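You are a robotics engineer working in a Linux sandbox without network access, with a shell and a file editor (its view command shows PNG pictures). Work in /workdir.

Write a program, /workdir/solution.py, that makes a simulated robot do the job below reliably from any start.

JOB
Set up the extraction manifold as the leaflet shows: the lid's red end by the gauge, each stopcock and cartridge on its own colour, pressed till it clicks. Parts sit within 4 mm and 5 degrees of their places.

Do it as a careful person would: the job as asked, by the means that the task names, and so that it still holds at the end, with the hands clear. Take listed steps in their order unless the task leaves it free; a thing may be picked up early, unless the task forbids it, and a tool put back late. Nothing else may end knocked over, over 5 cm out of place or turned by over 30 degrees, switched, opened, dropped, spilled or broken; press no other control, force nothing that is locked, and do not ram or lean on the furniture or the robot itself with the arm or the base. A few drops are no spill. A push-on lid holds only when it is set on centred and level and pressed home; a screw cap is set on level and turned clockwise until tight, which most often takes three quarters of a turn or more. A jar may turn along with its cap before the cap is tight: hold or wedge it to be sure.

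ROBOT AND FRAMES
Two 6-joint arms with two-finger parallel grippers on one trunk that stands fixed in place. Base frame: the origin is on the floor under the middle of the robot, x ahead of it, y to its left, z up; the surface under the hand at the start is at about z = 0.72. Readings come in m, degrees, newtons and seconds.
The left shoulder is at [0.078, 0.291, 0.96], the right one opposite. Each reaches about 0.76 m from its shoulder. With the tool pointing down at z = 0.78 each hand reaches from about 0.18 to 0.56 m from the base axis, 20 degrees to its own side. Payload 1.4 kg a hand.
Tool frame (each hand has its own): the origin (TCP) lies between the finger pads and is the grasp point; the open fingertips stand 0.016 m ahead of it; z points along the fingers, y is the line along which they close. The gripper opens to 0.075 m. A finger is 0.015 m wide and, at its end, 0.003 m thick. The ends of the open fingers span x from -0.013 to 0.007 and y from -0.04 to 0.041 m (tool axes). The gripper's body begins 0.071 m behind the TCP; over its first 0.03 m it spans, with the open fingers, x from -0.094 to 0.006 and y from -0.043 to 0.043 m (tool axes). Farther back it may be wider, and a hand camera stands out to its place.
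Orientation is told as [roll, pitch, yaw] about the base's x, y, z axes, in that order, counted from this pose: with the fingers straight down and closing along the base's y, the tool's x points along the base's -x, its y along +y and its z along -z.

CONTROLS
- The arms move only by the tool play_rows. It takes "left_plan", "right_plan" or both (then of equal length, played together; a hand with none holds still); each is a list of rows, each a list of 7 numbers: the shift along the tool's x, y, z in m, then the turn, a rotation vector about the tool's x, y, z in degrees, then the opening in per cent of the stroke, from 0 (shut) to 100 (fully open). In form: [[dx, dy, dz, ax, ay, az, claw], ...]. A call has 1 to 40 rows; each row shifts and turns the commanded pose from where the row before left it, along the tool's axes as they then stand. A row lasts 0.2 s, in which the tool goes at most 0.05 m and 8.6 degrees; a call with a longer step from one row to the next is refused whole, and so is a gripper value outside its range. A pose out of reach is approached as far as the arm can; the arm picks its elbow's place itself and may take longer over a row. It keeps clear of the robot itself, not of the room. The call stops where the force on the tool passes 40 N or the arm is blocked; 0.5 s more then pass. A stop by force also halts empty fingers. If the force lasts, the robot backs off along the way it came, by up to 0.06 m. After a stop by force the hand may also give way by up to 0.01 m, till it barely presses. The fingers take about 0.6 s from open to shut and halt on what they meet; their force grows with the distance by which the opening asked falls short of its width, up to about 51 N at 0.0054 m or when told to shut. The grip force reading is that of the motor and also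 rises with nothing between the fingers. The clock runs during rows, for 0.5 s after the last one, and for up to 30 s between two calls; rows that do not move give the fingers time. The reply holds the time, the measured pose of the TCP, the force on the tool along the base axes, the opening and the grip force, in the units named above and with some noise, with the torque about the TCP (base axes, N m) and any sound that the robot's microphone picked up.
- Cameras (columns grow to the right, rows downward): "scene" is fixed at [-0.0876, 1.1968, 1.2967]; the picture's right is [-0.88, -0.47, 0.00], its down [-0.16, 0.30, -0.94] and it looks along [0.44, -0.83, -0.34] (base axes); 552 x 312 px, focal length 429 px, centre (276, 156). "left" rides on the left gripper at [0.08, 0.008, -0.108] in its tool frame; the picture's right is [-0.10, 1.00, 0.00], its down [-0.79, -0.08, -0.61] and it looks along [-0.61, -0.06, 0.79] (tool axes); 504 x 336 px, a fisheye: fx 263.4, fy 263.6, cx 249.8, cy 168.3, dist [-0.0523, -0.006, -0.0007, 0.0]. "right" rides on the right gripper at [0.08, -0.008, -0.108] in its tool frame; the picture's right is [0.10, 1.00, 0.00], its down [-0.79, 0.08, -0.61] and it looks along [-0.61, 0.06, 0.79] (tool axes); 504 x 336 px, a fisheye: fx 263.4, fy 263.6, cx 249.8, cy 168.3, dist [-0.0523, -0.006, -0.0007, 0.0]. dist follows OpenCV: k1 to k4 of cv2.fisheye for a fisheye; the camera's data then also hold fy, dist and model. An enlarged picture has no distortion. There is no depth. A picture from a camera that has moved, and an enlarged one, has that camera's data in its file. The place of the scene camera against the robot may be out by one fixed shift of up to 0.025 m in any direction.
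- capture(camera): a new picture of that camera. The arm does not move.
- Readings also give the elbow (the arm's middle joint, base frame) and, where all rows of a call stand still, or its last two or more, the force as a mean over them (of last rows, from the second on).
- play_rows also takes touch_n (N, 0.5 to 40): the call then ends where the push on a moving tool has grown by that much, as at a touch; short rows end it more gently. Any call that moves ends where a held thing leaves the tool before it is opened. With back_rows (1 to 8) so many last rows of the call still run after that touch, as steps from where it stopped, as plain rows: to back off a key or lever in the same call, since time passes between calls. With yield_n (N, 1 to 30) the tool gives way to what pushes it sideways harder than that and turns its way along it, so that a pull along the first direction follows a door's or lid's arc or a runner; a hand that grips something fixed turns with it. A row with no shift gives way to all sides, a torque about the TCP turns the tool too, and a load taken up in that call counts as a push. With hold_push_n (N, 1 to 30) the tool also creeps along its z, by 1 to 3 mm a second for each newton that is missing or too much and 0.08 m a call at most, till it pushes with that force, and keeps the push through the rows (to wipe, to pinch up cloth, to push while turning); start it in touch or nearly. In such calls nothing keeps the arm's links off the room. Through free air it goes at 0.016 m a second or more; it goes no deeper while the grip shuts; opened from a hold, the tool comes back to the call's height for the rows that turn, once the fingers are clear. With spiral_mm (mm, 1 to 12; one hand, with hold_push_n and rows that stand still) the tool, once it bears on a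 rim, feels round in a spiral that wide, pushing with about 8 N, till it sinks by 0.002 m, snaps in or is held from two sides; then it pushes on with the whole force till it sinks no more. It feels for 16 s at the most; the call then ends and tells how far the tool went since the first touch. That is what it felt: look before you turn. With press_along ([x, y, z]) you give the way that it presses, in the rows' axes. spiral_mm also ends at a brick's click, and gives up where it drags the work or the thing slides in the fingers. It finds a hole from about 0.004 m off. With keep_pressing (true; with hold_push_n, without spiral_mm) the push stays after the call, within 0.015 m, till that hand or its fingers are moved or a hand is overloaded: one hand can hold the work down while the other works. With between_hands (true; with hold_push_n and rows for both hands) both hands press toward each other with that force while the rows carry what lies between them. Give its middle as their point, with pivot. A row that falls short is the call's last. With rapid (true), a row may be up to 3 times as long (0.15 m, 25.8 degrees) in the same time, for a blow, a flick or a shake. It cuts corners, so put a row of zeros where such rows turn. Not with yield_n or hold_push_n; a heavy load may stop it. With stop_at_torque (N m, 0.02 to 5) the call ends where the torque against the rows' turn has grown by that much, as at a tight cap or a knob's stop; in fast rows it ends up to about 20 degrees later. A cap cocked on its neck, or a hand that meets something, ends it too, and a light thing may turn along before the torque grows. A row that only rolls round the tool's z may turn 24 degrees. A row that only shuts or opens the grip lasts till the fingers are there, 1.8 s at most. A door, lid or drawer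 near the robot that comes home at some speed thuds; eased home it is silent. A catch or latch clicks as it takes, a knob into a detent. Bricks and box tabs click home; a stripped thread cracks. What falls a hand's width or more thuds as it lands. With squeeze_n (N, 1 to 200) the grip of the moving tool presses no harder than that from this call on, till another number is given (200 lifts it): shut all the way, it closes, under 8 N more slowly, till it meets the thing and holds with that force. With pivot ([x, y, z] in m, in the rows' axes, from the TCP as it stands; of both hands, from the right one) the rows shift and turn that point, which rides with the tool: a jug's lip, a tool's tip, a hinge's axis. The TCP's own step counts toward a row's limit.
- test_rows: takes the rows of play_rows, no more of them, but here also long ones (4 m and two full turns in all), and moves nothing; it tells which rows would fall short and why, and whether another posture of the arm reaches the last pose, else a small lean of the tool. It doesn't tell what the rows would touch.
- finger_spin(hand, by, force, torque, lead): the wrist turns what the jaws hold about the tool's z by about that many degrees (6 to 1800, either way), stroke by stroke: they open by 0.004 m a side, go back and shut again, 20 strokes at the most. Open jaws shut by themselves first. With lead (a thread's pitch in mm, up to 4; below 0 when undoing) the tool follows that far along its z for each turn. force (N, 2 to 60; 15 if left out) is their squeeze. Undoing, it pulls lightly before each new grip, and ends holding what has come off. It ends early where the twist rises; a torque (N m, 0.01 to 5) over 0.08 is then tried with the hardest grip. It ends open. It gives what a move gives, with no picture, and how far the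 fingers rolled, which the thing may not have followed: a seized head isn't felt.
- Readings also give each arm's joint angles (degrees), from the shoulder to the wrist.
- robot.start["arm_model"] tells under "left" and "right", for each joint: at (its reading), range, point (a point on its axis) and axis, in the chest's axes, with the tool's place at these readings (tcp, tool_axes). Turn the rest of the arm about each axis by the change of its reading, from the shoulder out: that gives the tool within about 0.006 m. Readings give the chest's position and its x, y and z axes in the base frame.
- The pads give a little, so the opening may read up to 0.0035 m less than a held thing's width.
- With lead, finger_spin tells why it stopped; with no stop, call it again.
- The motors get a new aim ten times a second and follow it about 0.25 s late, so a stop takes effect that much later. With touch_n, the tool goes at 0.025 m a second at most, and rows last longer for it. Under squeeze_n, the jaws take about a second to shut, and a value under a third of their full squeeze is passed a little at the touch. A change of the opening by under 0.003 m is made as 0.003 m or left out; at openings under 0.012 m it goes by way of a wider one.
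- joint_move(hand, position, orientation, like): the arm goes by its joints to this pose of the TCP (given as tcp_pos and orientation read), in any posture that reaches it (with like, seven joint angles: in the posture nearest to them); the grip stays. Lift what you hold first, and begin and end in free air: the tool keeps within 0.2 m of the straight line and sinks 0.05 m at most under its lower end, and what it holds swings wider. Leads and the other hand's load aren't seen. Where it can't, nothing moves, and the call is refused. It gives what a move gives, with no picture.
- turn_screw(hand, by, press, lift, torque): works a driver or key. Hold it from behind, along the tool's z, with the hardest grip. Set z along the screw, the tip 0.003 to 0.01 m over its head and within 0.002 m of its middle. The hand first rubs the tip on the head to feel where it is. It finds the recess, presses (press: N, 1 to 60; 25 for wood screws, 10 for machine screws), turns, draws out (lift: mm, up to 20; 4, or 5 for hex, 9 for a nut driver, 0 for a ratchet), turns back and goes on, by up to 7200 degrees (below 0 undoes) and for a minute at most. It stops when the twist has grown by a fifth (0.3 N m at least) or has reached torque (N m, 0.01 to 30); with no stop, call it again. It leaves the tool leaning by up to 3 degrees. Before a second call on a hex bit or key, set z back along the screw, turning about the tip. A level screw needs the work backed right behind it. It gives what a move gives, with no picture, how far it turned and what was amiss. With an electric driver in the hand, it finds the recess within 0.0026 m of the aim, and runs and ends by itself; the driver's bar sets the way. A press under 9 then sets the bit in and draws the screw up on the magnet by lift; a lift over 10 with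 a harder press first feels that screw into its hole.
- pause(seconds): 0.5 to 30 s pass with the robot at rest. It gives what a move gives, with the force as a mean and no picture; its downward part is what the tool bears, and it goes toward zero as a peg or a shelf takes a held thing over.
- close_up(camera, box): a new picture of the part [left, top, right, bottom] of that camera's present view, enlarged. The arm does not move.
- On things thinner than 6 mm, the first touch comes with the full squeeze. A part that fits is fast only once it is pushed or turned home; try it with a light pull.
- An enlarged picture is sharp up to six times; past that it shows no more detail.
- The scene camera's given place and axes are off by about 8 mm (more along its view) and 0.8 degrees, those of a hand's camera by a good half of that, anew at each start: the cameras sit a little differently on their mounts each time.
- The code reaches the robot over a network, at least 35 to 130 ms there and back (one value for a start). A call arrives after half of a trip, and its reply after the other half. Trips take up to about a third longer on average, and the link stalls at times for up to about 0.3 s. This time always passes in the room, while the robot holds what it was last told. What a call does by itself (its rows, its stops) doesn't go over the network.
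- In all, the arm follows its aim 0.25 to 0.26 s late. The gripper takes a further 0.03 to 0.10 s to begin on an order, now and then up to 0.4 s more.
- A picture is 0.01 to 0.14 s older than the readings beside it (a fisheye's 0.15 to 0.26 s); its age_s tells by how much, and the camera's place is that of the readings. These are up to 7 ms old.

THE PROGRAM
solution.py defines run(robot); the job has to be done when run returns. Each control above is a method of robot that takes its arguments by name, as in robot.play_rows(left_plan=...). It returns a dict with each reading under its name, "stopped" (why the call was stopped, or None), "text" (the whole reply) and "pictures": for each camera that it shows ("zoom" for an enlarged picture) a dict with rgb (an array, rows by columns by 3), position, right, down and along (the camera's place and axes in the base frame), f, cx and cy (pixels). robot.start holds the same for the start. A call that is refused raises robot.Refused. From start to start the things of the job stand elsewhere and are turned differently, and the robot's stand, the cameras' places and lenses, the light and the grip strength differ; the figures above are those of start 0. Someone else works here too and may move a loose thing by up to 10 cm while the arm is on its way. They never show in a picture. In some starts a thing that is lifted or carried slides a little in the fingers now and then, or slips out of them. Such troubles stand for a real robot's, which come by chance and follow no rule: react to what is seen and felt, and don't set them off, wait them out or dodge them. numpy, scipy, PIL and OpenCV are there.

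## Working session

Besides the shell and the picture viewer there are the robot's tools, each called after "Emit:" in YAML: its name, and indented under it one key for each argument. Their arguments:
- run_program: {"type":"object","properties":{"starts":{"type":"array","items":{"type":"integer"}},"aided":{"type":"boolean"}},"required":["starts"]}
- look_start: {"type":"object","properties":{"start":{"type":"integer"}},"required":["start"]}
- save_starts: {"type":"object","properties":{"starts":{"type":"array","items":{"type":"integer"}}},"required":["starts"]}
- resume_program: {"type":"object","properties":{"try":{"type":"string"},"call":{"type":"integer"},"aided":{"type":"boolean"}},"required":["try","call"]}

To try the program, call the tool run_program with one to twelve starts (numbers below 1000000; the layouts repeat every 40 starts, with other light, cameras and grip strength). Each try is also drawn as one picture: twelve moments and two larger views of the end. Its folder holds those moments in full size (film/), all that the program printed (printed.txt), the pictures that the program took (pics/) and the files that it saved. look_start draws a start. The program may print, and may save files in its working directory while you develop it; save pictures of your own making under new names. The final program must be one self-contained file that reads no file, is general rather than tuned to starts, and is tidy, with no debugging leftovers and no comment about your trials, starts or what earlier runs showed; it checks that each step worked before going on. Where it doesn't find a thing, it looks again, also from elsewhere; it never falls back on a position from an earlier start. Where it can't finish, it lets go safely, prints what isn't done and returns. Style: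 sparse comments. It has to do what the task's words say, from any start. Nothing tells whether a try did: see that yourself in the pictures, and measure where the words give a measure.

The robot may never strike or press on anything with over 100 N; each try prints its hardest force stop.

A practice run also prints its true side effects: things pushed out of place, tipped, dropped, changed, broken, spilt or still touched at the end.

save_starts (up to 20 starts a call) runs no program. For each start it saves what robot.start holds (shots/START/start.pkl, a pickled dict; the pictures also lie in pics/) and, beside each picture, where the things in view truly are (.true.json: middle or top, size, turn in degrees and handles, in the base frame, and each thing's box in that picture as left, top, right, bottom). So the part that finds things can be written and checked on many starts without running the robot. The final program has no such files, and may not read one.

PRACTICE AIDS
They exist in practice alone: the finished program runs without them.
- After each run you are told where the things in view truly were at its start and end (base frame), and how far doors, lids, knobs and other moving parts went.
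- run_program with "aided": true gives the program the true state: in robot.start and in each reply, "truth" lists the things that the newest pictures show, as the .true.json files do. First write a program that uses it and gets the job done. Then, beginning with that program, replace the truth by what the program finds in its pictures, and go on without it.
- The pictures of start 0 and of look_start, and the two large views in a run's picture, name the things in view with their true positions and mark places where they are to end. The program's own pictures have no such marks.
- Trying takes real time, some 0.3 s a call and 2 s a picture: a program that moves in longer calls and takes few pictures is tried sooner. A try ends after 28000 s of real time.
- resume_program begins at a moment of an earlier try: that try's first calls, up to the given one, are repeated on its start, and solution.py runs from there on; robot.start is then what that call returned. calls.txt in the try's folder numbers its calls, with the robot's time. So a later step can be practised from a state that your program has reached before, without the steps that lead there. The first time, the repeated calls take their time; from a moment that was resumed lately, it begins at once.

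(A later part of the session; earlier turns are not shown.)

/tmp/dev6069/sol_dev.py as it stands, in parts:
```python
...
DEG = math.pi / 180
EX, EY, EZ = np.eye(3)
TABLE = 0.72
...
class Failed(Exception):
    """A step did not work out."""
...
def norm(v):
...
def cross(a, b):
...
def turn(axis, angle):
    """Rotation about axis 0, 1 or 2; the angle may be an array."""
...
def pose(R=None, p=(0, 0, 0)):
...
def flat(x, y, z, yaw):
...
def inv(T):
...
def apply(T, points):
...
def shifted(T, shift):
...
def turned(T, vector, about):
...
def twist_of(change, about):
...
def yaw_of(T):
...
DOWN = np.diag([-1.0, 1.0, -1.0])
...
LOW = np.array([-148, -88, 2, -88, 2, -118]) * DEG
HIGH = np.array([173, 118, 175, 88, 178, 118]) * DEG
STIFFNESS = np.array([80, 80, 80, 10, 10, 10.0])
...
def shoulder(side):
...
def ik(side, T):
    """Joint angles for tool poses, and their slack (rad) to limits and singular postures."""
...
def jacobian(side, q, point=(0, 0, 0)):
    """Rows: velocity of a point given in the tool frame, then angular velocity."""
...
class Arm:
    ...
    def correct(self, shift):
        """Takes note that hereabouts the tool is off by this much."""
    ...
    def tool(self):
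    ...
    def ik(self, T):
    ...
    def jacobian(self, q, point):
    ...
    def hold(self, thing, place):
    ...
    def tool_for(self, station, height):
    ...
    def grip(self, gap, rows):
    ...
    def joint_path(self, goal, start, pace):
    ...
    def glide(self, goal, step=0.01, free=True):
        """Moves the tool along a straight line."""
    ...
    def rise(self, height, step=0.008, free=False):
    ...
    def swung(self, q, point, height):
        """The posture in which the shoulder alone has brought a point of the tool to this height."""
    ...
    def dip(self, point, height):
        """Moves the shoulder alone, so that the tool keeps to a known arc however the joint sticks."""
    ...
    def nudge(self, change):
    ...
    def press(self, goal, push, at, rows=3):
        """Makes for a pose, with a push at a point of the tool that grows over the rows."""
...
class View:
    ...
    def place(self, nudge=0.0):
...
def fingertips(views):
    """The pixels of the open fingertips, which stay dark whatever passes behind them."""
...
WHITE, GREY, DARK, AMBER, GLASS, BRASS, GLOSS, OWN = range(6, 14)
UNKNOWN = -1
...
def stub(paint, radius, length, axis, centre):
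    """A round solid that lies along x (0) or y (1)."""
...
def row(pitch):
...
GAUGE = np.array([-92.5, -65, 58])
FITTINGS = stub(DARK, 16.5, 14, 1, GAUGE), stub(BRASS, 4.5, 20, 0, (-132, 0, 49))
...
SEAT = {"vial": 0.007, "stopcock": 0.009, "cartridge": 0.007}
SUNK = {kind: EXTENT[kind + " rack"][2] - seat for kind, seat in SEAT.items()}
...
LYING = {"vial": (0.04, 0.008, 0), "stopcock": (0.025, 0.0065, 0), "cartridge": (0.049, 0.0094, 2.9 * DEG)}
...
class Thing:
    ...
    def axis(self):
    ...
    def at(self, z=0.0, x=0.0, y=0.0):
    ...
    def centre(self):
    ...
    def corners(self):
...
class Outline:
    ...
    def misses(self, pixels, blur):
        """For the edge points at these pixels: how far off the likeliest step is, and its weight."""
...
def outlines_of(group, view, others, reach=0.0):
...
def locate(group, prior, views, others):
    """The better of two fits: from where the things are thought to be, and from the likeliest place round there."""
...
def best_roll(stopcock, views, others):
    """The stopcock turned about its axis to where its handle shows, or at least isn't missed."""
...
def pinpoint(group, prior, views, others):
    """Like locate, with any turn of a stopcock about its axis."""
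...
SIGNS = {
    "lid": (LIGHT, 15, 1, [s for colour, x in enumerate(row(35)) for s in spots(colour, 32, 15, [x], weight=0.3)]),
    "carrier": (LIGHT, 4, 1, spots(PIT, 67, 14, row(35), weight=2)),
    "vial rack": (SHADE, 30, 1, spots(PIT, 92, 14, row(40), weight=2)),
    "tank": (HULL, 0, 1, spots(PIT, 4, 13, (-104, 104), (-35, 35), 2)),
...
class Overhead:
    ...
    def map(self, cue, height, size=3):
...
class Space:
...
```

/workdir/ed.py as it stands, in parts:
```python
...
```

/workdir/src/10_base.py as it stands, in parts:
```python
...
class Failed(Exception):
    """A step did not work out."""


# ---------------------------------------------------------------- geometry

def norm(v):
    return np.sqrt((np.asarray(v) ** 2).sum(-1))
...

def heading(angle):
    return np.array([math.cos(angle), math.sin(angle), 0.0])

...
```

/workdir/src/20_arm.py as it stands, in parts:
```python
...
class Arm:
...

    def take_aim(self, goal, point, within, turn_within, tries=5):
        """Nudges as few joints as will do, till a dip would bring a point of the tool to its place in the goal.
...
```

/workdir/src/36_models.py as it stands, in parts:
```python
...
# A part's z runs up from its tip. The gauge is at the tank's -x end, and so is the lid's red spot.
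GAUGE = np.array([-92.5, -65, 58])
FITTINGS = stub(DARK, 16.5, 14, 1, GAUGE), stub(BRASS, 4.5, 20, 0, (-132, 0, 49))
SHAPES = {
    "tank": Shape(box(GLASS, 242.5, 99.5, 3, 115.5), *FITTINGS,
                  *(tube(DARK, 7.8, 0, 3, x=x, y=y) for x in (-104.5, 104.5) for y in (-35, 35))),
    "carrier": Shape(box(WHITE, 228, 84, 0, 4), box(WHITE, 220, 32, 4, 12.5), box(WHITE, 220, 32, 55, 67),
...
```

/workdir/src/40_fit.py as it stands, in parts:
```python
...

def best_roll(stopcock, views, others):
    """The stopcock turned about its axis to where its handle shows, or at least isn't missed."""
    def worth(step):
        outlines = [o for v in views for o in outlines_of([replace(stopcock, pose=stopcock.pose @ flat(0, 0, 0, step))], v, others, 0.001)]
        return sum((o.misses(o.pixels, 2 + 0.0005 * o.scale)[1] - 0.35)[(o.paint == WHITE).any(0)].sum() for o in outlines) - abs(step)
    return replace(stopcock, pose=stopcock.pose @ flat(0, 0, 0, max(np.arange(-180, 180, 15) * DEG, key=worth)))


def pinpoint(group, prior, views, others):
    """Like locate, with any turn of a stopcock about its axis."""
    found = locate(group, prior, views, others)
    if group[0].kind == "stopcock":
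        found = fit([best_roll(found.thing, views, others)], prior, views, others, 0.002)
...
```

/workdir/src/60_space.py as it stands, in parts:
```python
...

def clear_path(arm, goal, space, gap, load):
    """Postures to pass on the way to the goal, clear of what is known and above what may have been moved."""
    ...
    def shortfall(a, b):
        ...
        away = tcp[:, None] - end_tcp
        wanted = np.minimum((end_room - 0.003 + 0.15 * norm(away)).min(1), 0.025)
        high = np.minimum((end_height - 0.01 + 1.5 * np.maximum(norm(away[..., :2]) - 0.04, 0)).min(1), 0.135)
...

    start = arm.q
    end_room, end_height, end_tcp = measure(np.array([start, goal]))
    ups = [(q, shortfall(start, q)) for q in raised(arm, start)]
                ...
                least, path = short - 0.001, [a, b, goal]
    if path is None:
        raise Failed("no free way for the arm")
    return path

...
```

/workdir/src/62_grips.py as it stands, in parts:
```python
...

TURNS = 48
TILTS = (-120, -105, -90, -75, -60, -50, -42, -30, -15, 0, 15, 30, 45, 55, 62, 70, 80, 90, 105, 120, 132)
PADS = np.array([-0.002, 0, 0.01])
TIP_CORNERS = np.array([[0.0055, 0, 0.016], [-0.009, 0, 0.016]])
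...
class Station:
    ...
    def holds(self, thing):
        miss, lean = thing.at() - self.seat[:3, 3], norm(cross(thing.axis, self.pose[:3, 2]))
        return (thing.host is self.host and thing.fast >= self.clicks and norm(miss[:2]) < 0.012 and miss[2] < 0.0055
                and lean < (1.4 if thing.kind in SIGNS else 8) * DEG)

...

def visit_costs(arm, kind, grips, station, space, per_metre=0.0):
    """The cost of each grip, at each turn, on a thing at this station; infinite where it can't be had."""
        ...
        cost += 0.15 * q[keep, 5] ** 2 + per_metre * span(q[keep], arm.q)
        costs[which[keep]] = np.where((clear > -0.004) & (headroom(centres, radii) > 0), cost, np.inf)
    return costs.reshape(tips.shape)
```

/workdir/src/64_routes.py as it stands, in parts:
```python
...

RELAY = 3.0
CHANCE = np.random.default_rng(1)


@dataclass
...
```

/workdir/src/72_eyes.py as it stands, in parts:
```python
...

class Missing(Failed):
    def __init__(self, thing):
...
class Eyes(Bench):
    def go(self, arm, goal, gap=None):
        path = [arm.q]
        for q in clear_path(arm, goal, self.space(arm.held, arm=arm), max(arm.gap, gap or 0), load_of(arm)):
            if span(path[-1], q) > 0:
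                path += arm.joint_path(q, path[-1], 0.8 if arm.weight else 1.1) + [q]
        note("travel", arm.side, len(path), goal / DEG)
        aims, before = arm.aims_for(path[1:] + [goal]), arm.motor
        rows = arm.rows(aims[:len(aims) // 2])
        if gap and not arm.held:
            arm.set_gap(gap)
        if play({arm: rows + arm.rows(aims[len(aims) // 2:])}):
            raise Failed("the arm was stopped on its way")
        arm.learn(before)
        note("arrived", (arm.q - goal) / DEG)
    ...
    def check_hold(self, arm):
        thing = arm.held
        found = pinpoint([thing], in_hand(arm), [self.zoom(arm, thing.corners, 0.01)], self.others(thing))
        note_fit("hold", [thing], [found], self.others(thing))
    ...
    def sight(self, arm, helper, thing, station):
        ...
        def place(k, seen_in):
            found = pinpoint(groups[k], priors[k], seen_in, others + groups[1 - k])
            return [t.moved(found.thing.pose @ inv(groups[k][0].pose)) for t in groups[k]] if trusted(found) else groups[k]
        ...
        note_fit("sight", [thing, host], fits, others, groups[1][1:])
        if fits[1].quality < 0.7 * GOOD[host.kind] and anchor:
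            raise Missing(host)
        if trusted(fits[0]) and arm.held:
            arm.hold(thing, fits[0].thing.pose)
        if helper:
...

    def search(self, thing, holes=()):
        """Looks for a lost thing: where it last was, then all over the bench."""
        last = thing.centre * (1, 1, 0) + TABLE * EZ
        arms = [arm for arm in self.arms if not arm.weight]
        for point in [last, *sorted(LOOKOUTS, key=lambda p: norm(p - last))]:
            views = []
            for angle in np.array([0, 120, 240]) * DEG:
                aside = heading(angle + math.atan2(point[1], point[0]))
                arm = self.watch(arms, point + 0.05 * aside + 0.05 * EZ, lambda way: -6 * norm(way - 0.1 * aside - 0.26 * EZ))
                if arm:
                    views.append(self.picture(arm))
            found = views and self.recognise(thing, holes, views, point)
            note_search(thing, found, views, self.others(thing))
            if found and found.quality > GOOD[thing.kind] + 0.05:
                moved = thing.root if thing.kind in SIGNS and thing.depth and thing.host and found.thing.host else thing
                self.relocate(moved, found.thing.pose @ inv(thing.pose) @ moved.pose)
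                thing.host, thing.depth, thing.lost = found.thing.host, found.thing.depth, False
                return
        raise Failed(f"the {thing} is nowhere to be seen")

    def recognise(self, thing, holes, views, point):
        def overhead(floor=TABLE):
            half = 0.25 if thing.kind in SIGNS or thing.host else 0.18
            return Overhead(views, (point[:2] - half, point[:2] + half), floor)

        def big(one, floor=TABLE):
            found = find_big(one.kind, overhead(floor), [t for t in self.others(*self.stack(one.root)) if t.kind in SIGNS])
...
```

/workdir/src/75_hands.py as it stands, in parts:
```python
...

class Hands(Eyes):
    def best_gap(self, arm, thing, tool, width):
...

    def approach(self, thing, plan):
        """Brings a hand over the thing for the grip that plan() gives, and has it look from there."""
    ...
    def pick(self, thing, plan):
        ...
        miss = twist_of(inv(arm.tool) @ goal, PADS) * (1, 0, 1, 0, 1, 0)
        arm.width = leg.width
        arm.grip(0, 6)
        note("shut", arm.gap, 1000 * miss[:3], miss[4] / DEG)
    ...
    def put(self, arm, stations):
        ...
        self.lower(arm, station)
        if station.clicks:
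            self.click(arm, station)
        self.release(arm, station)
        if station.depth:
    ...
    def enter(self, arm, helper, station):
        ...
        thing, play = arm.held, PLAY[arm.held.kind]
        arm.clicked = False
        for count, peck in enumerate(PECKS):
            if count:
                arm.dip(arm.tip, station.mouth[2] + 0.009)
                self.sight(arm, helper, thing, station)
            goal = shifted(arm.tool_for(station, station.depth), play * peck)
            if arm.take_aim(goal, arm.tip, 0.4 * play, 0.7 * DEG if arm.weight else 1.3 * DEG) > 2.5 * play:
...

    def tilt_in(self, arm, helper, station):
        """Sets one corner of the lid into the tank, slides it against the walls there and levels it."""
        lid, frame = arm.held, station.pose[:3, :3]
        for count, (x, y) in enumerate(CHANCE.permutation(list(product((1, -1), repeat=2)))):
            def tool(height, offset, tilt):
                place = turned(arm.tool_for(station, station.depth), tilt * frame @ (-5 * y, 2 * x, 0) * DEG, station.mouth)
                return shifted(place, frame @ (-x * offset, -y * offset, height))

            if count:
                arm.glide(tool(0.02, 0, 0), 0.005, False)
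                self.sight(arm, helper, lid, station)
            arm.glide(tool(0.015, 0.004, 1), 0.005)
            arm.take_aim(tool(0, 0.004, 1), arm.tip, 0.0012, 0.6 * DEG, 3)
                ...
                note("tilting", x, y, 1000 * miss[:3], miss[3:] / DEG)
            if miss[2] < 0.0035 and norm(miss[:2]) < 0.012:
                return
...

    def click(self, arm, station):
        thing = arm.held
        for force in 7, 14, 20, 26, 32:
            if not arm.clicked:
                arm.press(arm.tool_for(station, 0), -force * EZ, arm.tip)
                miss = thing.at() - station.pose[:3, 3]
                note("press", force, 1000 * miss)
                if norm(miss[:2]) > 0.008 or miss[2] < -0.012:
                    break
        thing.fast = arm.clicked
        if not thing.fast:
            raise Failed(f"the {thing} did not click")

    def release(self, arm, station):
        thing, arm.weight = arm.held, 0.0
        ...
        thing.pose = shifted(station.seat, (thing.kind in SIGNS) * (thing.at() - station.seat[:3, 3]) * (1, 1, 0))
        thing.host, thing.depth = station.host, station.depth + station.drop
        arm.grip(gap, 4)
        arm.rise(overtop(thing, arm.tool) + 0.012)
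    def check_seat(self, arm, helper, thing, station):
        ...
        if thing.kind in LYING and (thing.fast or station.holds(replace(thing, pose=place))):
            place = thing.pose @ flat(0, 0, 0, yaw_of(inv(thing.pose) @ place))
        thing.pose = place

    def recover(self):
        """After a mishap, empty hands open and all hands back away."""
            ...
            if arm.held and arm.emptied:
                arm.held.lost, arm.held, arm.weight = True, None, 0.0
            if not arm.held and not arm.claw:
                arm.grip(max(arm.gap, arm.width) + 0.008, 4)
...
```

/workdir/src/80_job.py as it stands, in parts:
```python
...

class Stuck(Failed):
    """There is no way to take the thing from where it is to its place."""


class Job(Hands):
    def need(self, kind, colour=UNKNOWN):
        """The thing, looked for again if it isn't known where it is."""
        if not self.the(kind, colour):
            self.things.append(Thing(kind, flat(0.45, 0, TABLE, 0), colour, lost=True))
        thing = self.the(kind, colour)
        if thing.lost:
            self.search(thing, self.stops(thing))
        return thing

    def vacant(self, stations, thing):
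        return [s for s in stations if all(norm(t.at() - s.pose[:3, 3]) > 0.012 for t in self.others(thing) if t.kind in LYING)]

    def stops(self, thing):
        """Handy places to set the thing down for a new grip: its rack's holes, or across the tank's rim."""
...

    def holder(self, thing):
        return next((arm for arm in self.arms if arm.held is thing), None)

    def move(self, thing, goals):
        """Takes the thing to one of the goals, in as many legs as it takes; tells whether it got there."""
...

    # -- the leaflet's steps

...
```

View /workdir/v/a.png

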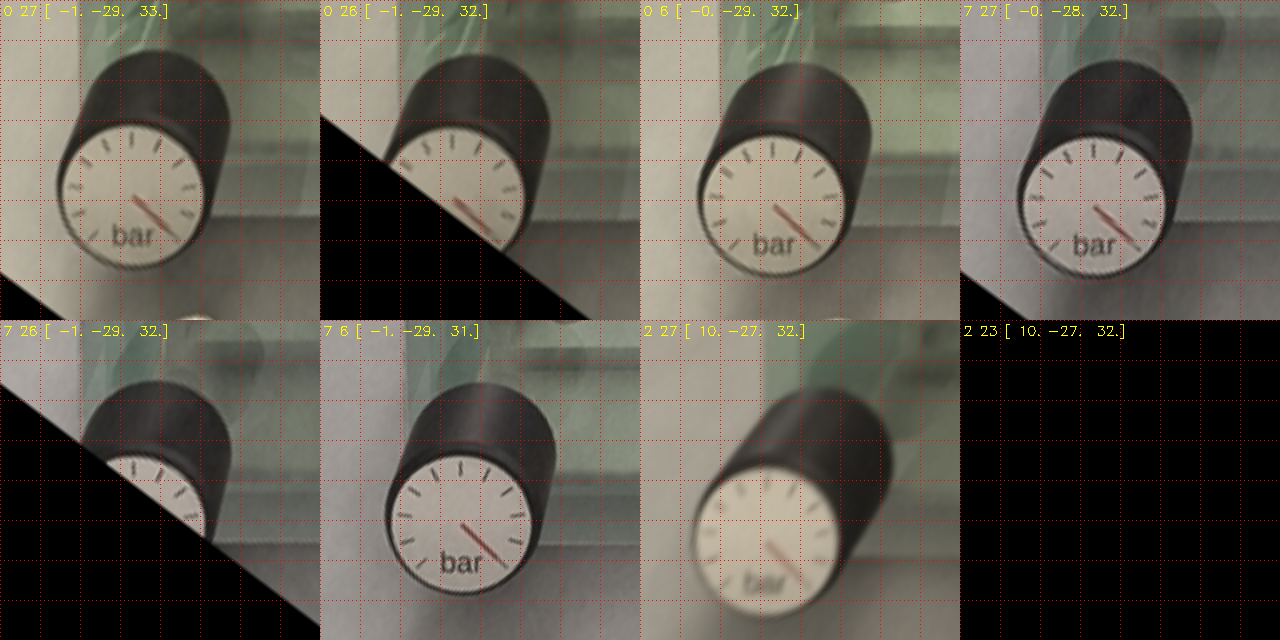

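```bash
cd /workdir && cat > /tmp/e1.py <<'E'
from ed import *
sub('36','GAUGE = np.array([-92.5, -65, 58])','GAUGE = np.array([-97, -65, 39.5])')
sub('36','stub(DARK, 16.5, 14, 1, GAUGE)','stub(DARK, 18.8, 14, 1, GAUGE)')
sub('36','*FITTINGS,\n                  *(tube','*FITTINGS, stub(WHITE, 17.4, 0.4, 1, GAUGE - 7.2 * EY),\n                  *(tube')

sub('20','''    def take_aim(''','''    def settle(self, point, height):
        for _ in range(2):
            if abs(apply(self.tool, point)[2] - height) > 0.0012:
                self.nudge(self.swung(self.q, point, height) - self.q)

    def take_aim(''')

between('40','def best_roll','def pinpoint','''def best_roll(stopcock, views, others):
    """The stopcock turned about its axis to where its handle shows, or at least isn't missed."""
    def worth(place):
        outlines = [o for v in views for o in outlines_of([replace(stopcock, pose=place)], v, others, 0.001)]
        shown = sum((o.misses(o.pixels, 2 + 0.0005 * o.scale)[1] - 0.35)[(o.paint == WHITE).any(0)].sum() for o in outlines)
        return shown - abs(spin_between(stopcock.pose, place))

    places = stopcock.pose @ pose(turn(2, np.arange(-180, 180, 15) * DEG))
    return replace(stopcock, pose=max(places[places[:, 2, 1] < 0.3], key=worth))


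''')
sub('40','''def pinpoint(group, prior, views, others):
    """Like locate, with any turn of a stopcock about its axis."""
    found = locate(group, prior, views, others)
    if group[0].kind == "stopcock":''','''def pinpoint(group, prior, views, others):
    """Like locate, with any turn of a loose stopcock about its axis."""
    found = locate(group, prior, views, others)
    if group[0].kind == "stopcock" and not group[0].fast:''')
sub('10','def heading(angle):','''def spin_between(a, b):
    """How far pose b is turned from pose a about its own z."""
    return yaw_of(a[:3, :3].T @ b[:3, :3])


def heading(angle):''')

# ---- paths
sub('60','def clear_path(arm, goal, space, gap, load):','def clear_path(arm, start, goal, space, gap, load):')
sub('60','    start = arm.q\n    end_room','    end_room')
sub('60','''    if path is None:
        raise Failed("no free way for the arm")
    return path''','    return path')
between('72','    def go(self','        note("travel"','''    def go(self, arm, goal, gap=None):
        around = self.space(arm.held, arm=arm), max(arm.gap, gap or 0), load_of(arm)
        for stops in [arm.q, goal], *([arm.q, hub, goal] for hub in RETREATS):
            legs = [clear_path(arm, a, b, *around) for a, b in zip(stops, stops[1:])]
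            if all(legs):
                break
        else:
            raise Failed("no free way for the arm")
        path = [arm.q]
        for q in sum(legs, []):
            if span(path[-1], q) > 0:
                path += arm.joint_path(q, path[-1], 0.8 if arm.weight else 1.1) + [q]
''')

# ---- grips
sub('62','and lean < (1.4 if thing.kind in SIGNS else 8) * DEG)','and lean < (3.5 if big else 8) * DEG)')
sub('62','''        miss, lean = thing.at() - self.seat[:3, 3], norm(cross(thing.axis, self.pose[:3, 2]))
        return (thing.host is self.host and thing.fast >= self.clicks and norm(miss[:2]) < 0.012 and miss[2] < 0.0055
                and lean''','''        miss, lean, big = thing.at() - self.seat[:3, 3], norm(cross(thing.axis, self.pose[:3, 2])), thing.kind in SIGNS
        return (thing.host is self.host and thing.fast >= self.clicks and norm(miss[:2]) < 0.012
                and miss[2] < (0.008 if big else 0.0055) and lean''')
sub('62','def visit_costs(','''def hardest_push(arm, q):
    """The downward push at which the command would lie so far beyond the tool that the arm counts as blocked."""
    J = jacobian(arm.side, q, PADS)
    give = J[..., 2, :] / STIFFNESS
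    lead = (J @ give[..., None])[..., 0]
    spare = np.where(give > 0, q - LOW, HIGH - q) / (abs(give) + 1e-9)
    return np.minimum(np.minimum(0.095 / norm(lead[..., :3]), 14.5 * DEG / norm(lead[..., 3:])), spare.min(-1))


def visit_costs(''')
sub('62','''        costs[which[keep]] = np.where(''','''        if station.clicks:
            cost += np.maximum(PUSH - hardest_push(arm, q[keep]), 0) ** 2 / 8
        costs[which[keep]] = np.where(''')
sub('62','TURNS = 48\n','TURNS = 48\nPUSH = 20\n')

# ---- eyes
sub('72','''class Missing(Failed):''','''class Stuck(Failed):
    """There is no way to take the thing from where it is to its place."""


class Missing(Failed):''')
between('80','class Stuck','class Job','')
sub('72','found = pinpoint([thing], in_hand(arm), [self.zoom','found = locate([thing], in_hand(arm), [self.zoom')
sub('72','''            found = pinpoint(groups[k], priors[k], seen_in, others + groups[1 - k])''',
'''            found = (locate if arm.held else pinpoint)(groups[k], priors[k], seen_in, others + groups[1 - k])''')
sub('72','''        if fits[1].quality < 0.7 * GOOD[host.kind] and anchor:
            raise Missing(host)
        if trusted(fits[0]) and arm.held:
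            arm.hold(thing, fits[0].thing.pose)''','''        if fits[1].quality < 0.7 * GOOD[host.kind] and (anchor or sum(map(len, fits[1].scores)) > 60):
            raise Missing(host)
        if trusted(fits[0]) and arm.held:
            if station.free_turn and thing.kind in LYING:
                station.local = station.local @ flat(0, 0, 0, spin_between(thing.pose, fits[0].thing.pose))
            arm.hold(thing, fits[0].thing.pose)''')
between('72','    def search(self','    def recognise','''    def search(self, thing, holes=()):
        """Looks for a lost thing: where it last was, then all over the bench. A stack is told by its top."""
        stack = self.stack(thing)
        for t in stack:
            t.lost = False
        thing = max((t for t in stack if t.kind in SIGNS), key=lambda t: t.centre[2], default=thing)
        thing.lost, last = True, thing.centre * (1, 1, 0) + TABLE * EZ
        arms = [arm for arm in self.arms if not arm.weight]
        for point in [last, *sorted(LOOKOUTS, key=lambda p: norm(p - last))]:
            views = []
            for angle in np.array([0, 120, 240]) * DEG:
                aside = heading(angle + math.atan2(point[1], point[0]))
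                arm = self.watch(arms, point + 0.05 * aside + 0.05 * EZ, lambda way: -6 * norm(way - 0.1 * aside - 0.26 * EZ))
                if arm:
                    views.append(self.picture(arm))
            found = views and self.recognise(thing, holes, views, point)
            note_search(thing, found, views, self.others(thing))
            if found and found.quality > GOOD[thing.kind] + 0.05:
                moved = thing.root if thing.kind in SIGNS and thing.depth and thing.host and found.thing.host else thing
                self.relocate(moved, found.thing.pose @ inv(thing.pose) @ moved.pose)
                thing.host, thing.depth, thing.lost = found.thing.host, found.thing.depth, False
                thing.fast &= bool(thing.host)
                return
        raise Stuck(f"the {thing} is nowhere to be seen")

''')

# ---- hands
between('75','    def approach','        arm.width = leg.width','''    def look_at(self, arm, thing, leg, earlier=()):
        """Spots the thing; a round one that turns out to be rolled is still taken from the same side."""
        before, view = thing.pose, self.spot(arm, thing, earlier)
        spin = spin_between(before, thing.pose) if thing.kind in LYING else 0
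        leg.grasp, leg.hold = flat(0, 0, 0, -spin) @ [leg.grasp, leg.hold]
        return view, abs(spin)

    def approach(self, thing, plan):
        """Brings a hand over the thing for the grip that plan() gives, and has it look from there."""
        view = None
        for count in range(4):
            leg, spin = plan(), 0
            arm, goal = leg.arm, thing.pose @ leg.grasp
            note_leg(leg)
            hover = hover_over(arm, thing, goal)
            fresh = view and view.arm is arm and span(arm.q, hover) < 0.08
            if not fresh:
                self.forget_corrections()
            self.travel(arm, hover, self.best_gap(arm, thing, goal, leg.width))
            if not fresh:
                view, spin = self.look_at(arm, thing, leg)
            change = twist_of(thing.pose @ leg.grasp @ inv(goal), goal[:3, 3])
            if norm(change[:3]) < 0.005 and norm(change[3:]) < 8 * DEG and (count or spin < 15 * DEG):
                return leg, view
        raise Failed(f"the {thing} keeps moving")

    def pick(self, thing, plan):
        leg, view = self.approach(thing, plan)
        arm, goal = leg.arm, thing.pose @ leg.grasp
        arm.glide(shifted(goal, (overtop(thing, goal) + 0.005) * EZ))
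        self.look_at(arm, thing, leg, [view])
        goal = thing.pose @ leg.grasp
        height = apply(goal, PADS)[2]
        arm.take_aim(shifted(goal, (apply(arm.tool, PADS)[2] - height) * EZ), PADS, 0.0012, 2 * DEG, 3)
        arm.rise(height + 0.003 - apply(arm.tool, PADS)[2], 0.006)
        arm.take_aim(goal, PADS, 0.0015, 2.5 * DEG, 2)
        if thing.upright:
            arm.dip(PADS, height)
            arm.settle(PADS, height)
        else:
            arm.dip(PADS, height - apply(goal, TIP_CORNERS)[:, 2].min() + thing.corners[:, 2].min() - 0.0025)
        # The pads square the thing up, but leave it as it lay along them.
        miss = twist_of(inv(arm.tool) @ goal, PADS) * (1, 0, 1, 0, 1, 0)
''')
sub('75','''        arm.width = leg.width
''','''        arm.width, arm.clicked = leg.width, False
''')
sub('75','''        arm.clicked = False
        for count, peck''','''        for count, peck''')
sub('75','class Hands(Eyes):','''def hover_over(arm, thing, tool):
    above, slack = reachable(arm, shifted(tool, (overtop(thing, tool) + np.array([[0.035], [0.025], [0.015], [0.005]])) * EZ))
    return above[np.argmax(slack > -2 * DEG)]


class Hands(Eyes):''')
between('75','    def tilt_in','            def tool(height','''    def tilt_in(self, arm, helper, station):
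        """Feels for the tank's rim, sets one corner of the lid in, slides it against the walls there and levels it."""
        lid, frame = arm.held, station.pose[:3, :3]
        askew = max((turned(arm.tool_for(station, station.depth), yaw * DEG * EZ, station.mouth) for yaw in (-9, 9)),
                    key=lambda T: arm.ik(T)[1])
        arm.glide(shifted(askew, 0.008 * EZ), 0.005)
        arm.press(askew, -7 * EZ, arm.tip, 5)
        note("rim", 1000 * (lid.at() - station.mouth))
        arm.correct(np.clip((station.mouth - lid.at())[2], -0.006, 0.006) * EZ)
        arm.rise(0.01, 0.005)
        for count, (x, y) in enumerate(CHANCE.permutation(list(product((1, -1), repeat=2)))):
''')
sub('75','''            if count:
                arm.glide(tool(0.02, 0, 0), 0.005, False)
                self.sight(arm, helper, lid, station)
''','''            if count:
                arm.glide(tool(0.02, 0, 0), 0.005, False)
''')
sub('75','if miss[2] < 0.0035 and norm(miss[:2]) < 0.012:','if miss[2] < 0.0028 and norm(miss[:2]) < 0.012:')
between('75','    def click','    def release','''    def click(self, arm, station):
        """Presses ever harder till the thing clicks, or the arm can press no more."""
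        for force in 7, 14, 18, 22, 26, 30:
            stopped = arm.press(arm.tool_for(station, 0), -force * EZ, arm.tip)
            miss = arm.held.at() - station.pose[:3, 3]
            note("press", force, hardest_push(arm, arm.q), 1000 * miss, stopped)
            if arm.clicked or stopped or norm(miss[:2]) > 0.008 or miss[2] < -0.012:
                break
        if not arm.clicked:
            raise Failed(f"the {arm.held} did not click")

''')
sub('75','''        thing.host, thing.depth = station.host, station.depth + station.drop
''','''        thing.host, thing.depth, thing.fast = station.host, station.depth + station.drop, arm.clicked
''')
sub('75','''        if station.clicks:
            self.click(arm, station)''','''        if station.clicks and not arm.clicked:
            self.click(arm, station)''')
sub('75','''            place = thing.pose @ flat(0, 0, 0, yaw_of(inv(thing.pose) @ place))''','''            place = thing.pose @ flat(0, 0, 0, spin_between(thing.pose, place))''')
sub('75','''                arm.held.lost, arm.held, arm.weight = True, None, 0.0
''','''                arm.held.lost, arm.held.fast, arm.held, arm.weight = True, arm.clicked, None, 0.0
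''')
sub('75','''    def recover(self):''','''    def shove(self, thing):
        """Pushes or pulls a thing that can't be gripped to a better place, with the shut fingertips."""
        arm, start, way, length = plan_shove(thing, self.arms, self.space(thing))
        self.forget_corrections()
        self.travel(arm, hover_over(arm, thing, start))
        before, weight = thing.centre, WEIGHT.get(thing.kind, 0)
        self.spot(arm, thing)
        if norm(thing.centre - before) < 0.008:
            start = shifted(start, thing.centre - before)
            arm.grip(0, 4)
            arm.glide(shifted(start, (overtop(thing, start) + 0.005) * EZ))
            arm.glide(start, 0.005, False)
            arm.press(start, -weight * EZ, PADS)
            arm.press(shifted(start, length * way), weight * (0.7 * way - EZ), PADS, 12)
            note("shoved", way, length, 1000 * (arm.tool - start)[:3, 3])
            self.relocate(thing, shifted(thing.pose, (arm.tool - start)[:3, 3] * (1, 1, 0)))
            arm.rise(overtop(thing, arm.tool) + 0.02)
            thing.lost = True

    def recover(self):''')

open('/workdir/src/64_routes.py','a').write('''

def shove_poses(thing, way):
    """Tool poses that have the shut fingertips just behind the thing, or behind its bar, and their costs."""
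    azimuth, tilt, roll, behind, height = np.array(list(product(
        np.arange(0, 360, 30) * DEG, np.arange(0, 61, 15) * DEG, np.arange(0, 360, 30) * DEG,
        (0.016, 0.022, 0.029, 0.037, 0.048), HOOKS.get(thing.kind, [0.002])))).T
    R = turn(2, azimuth) @ turn(1, -tilt) @ turn(2, roll) @ DOWN
    tips = thing.centre - behind[:, None] * way - R @ TIP_CORNERS.mean(0)
    tips[:, 2] = thing.corners[:, 2].min() + height - (R[:, 2] @ TIP_CORNERS.T).min(1)
    return pose(R, tips), tilt + 30 * behind + 50 * height


def plan_shove(thing, arms, space):
    """Which arm shoves the thing to more room or within reach: its first pose, the way and the length."""
    spheres, big = load_spheres(thing, inv(thing.pose)), thing.kind in HOOKS
    ways = [way for way in RING if not big or abs(way @ thing.pose[:3, 1]) > 0.85]
    shifts = np.array([length * way for way in ways for length in (0, 0.015, 0.03, 0.045, 0.06)]).reshape(-1, 5, 3)
    room = space.clearance(spheres[:, :3] + shifts.reshape(-1, 1, 3), spheres[:, 3], 0.035).reshape(-1, 5)
    far = np.min([abs(norm(thing.centre + shifts - shoulder(arm.side)) - 0.45) for arm in arms], 0)
    worth = (0.5 if big else 6) * room - far + 0.01 * CHANCE.random(room.shape)
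    worth[np.minimum.accumulate(room, 1) < np.minimum(room[:, :1], 0.012) - 0.001] = -np.inf
    for i, k in np.argwhere(worth > worth[:, :1] + 0.012)[np.argsort(-worth[worth > worth[:, :1] + 0.012])][:30]:
        starts, costs = shove_poses(thing, ways[i])
        choices = []
        for arm in arms:
            q, slack = reachable(arm, np.array([shifted(starts, shift) for shift in (0 * EZ, shifts[i, k], 0.025 * EZ)]))
            fit = np.flatnonzero((slack.min(0) > 0) & (np.ptp(q, axis=0).max(1) < 0.7))
            if len(fit):
                first, last = (arm_spheres(arm, postures[fit], 0) for postures in q[:2])
                clear = np.minimum(np.minimum(space.clearance(*first), space.clearance(*last)), headroom(*first) + 0.004)
                cost = costs[fit] + 2 * np.exp(-clear / 0.003) + np.exp(-slack.min(0)[fit] / (4 * DEG))
                cost[(clear < 0) | (Space([thing.hull]).clearance(*first) < 0.002)] = np.inf
                choices += [(cost.min(), arm, starts[fit[cost.argmin()]])] * bool(np.isfinite(cost.min()))
        if choices:
            return *min(choices, key=lambda choice: choice[0])[1:], ways[i], norm(shifts[i, k]) + 0.005
    raise Stuck(f"the {thing} can't be reached")
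''')
sub('64','RELAY = 3.0\n','RELAY = 3.0\n# Heights at which a fingertip catches behind the bar of a big thing.\nHOOKS = {"lid": (0.018, 0.025), "carrier": (0.055,)}\n')
between('72','class Stuck','class Missing','')
sub('10','''    """A step did not work out."""
''','''    """A step did not work out."""


class Stuck(Failed):
    """There is no point in trying the step again just now."""
''')

between('80','class Job','    def vacant','''class Job(Hands):
    def need(self, kind, colour=UNKNOWN):
        """The thing as it is known; one that hasn't been seen yet counts as lost."""
        if not self.the(kind, colour):
            self.things.append(Thing(kind, flat(0.45, 0, TABLE, 0), colour, lost=True))
        return self.the(kind, colour)

    def found(self, kind):
        if self.need(kind).lost:
            self.search(self.the(kind))
        return self.the(kind)

''')
between('80','    def stops','    def holder','''    def port(self, colour):
        return Station(self.the("lid"), flat(row(0.035)[colour], 0, 0.023, 0), 0.009, 1)

    def stops(self, thing):
        """Handy places to set the thing down for a new grip: its rack's holes, its port, or across the tank's rim."""
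        rack = self.the(thing.kind + " rack")
        if thing.kind == "lid":
            return [Station(self.the("tank"), flat(x, 0, 0.118, yaw * DEG), 0, 0.5)
                    for x in (-0.05, 0, 0.05) for yaw in range(0, 360, 15) if 25 < yaw % 180 < 155]
        holes = [Station(rack, flat(x, 0, SEAT[thing.kind], 0), SUNK[thing.kind], 1) for x in row(0.04) if rack and not rack.lost]
        return self.vacant(holes, thing) + ([self.port(thing.colour)] if thing.kind == "stopcock" else [])

    def spots(self, thing):
        return self.stops(thing) + free_spots(thing, self.space(thing), 36)

    def refuges(self, thing):
        """Where to leave a thing that can't go to its goal; at worst on its end, to fall over."""
        spots = [replace(s, cost=s.cost + 7) for s in self.spots(thing)]
        return spots + [Station(None, pose(None, s.pose[:3, 3]), 0, 40) for s in spots if not s.upright]

    def plan(self, thing, goals, whim, limit):
        legs = []
        for relays in self.stops, self.spots:
            if not legs or legs[0].cost > 10 + whim:
                legs += filter(None, [route(thing, goals, lambda: relays(thing), self.arms, self.space(thing), whim)])
        if not legs or legs[-1].pick_cost > limit + whim:
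            raise Stuck(f"the {thing} can't be reached")
        return legs[-1]

''')
between('80','    def move(self','    # -- the leaf','''    def carry(self, thing, goals, mishaps, limit):
        """One leg of the thing's way. After a mishap with the thing in hand, it is set down or tried again in turn."""
        aims = goals if mishaps % 2 else []
        if not self.holder(thing):
            leg = self.pick(thing, lambda: self.plan(thing, goals, 0.6 * mishaps, limit))
            aims = goals if leg.station in goals else [leg.station]
        self.put(self.holder(thing), aims + self.refuges(thing))

    def move(self, thing, goals, shoves, limit):
        """Takes the thing to one of the goals, in as many legs as it takes; tells whether it got there.

        A thing that can only be picked at a cost above the limit is shoved, so many times at most."""
        note("==", thing)
        mishaps, troubled, stuck = 0, False, False
        for _ in range(16):
            try:
                if troubled:
                    self.recover()
                troubled = False
                for host in (t for t in self.things if t.lost and t.kind in SIGNS and t is not thing and t in needed):
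                    self.search(host)
                if thing.lost:
                    self.search(thing, goals + self.stops(thing))
                if any(goal.holds(thing) for goal in goals):
                    note_checkpoint(self, thing)
                    return True
                if stuck:
                    shoves, stuck = shoves - 1, False
                    self.shove(thing)
                else:
                    self.carry(thing, goals, mishaps, limit)
            except Stuck as trouble:
                note("STUCK", trouble)
                stuck = True
                if shoves <= 0 or thing.lost or self.holder(thing):
                    break
            except (Failed, self.robot.Refused) as trouble:
                note("TROUBLE", trouble, thing.centre)
                mishaps, troubled = mishaps + 1, True
        self.let_go()
        return False

''')
E
PYTHONPATH=/workdir python3 /tmp/e1.py && echo ok
```

```text
ok
```

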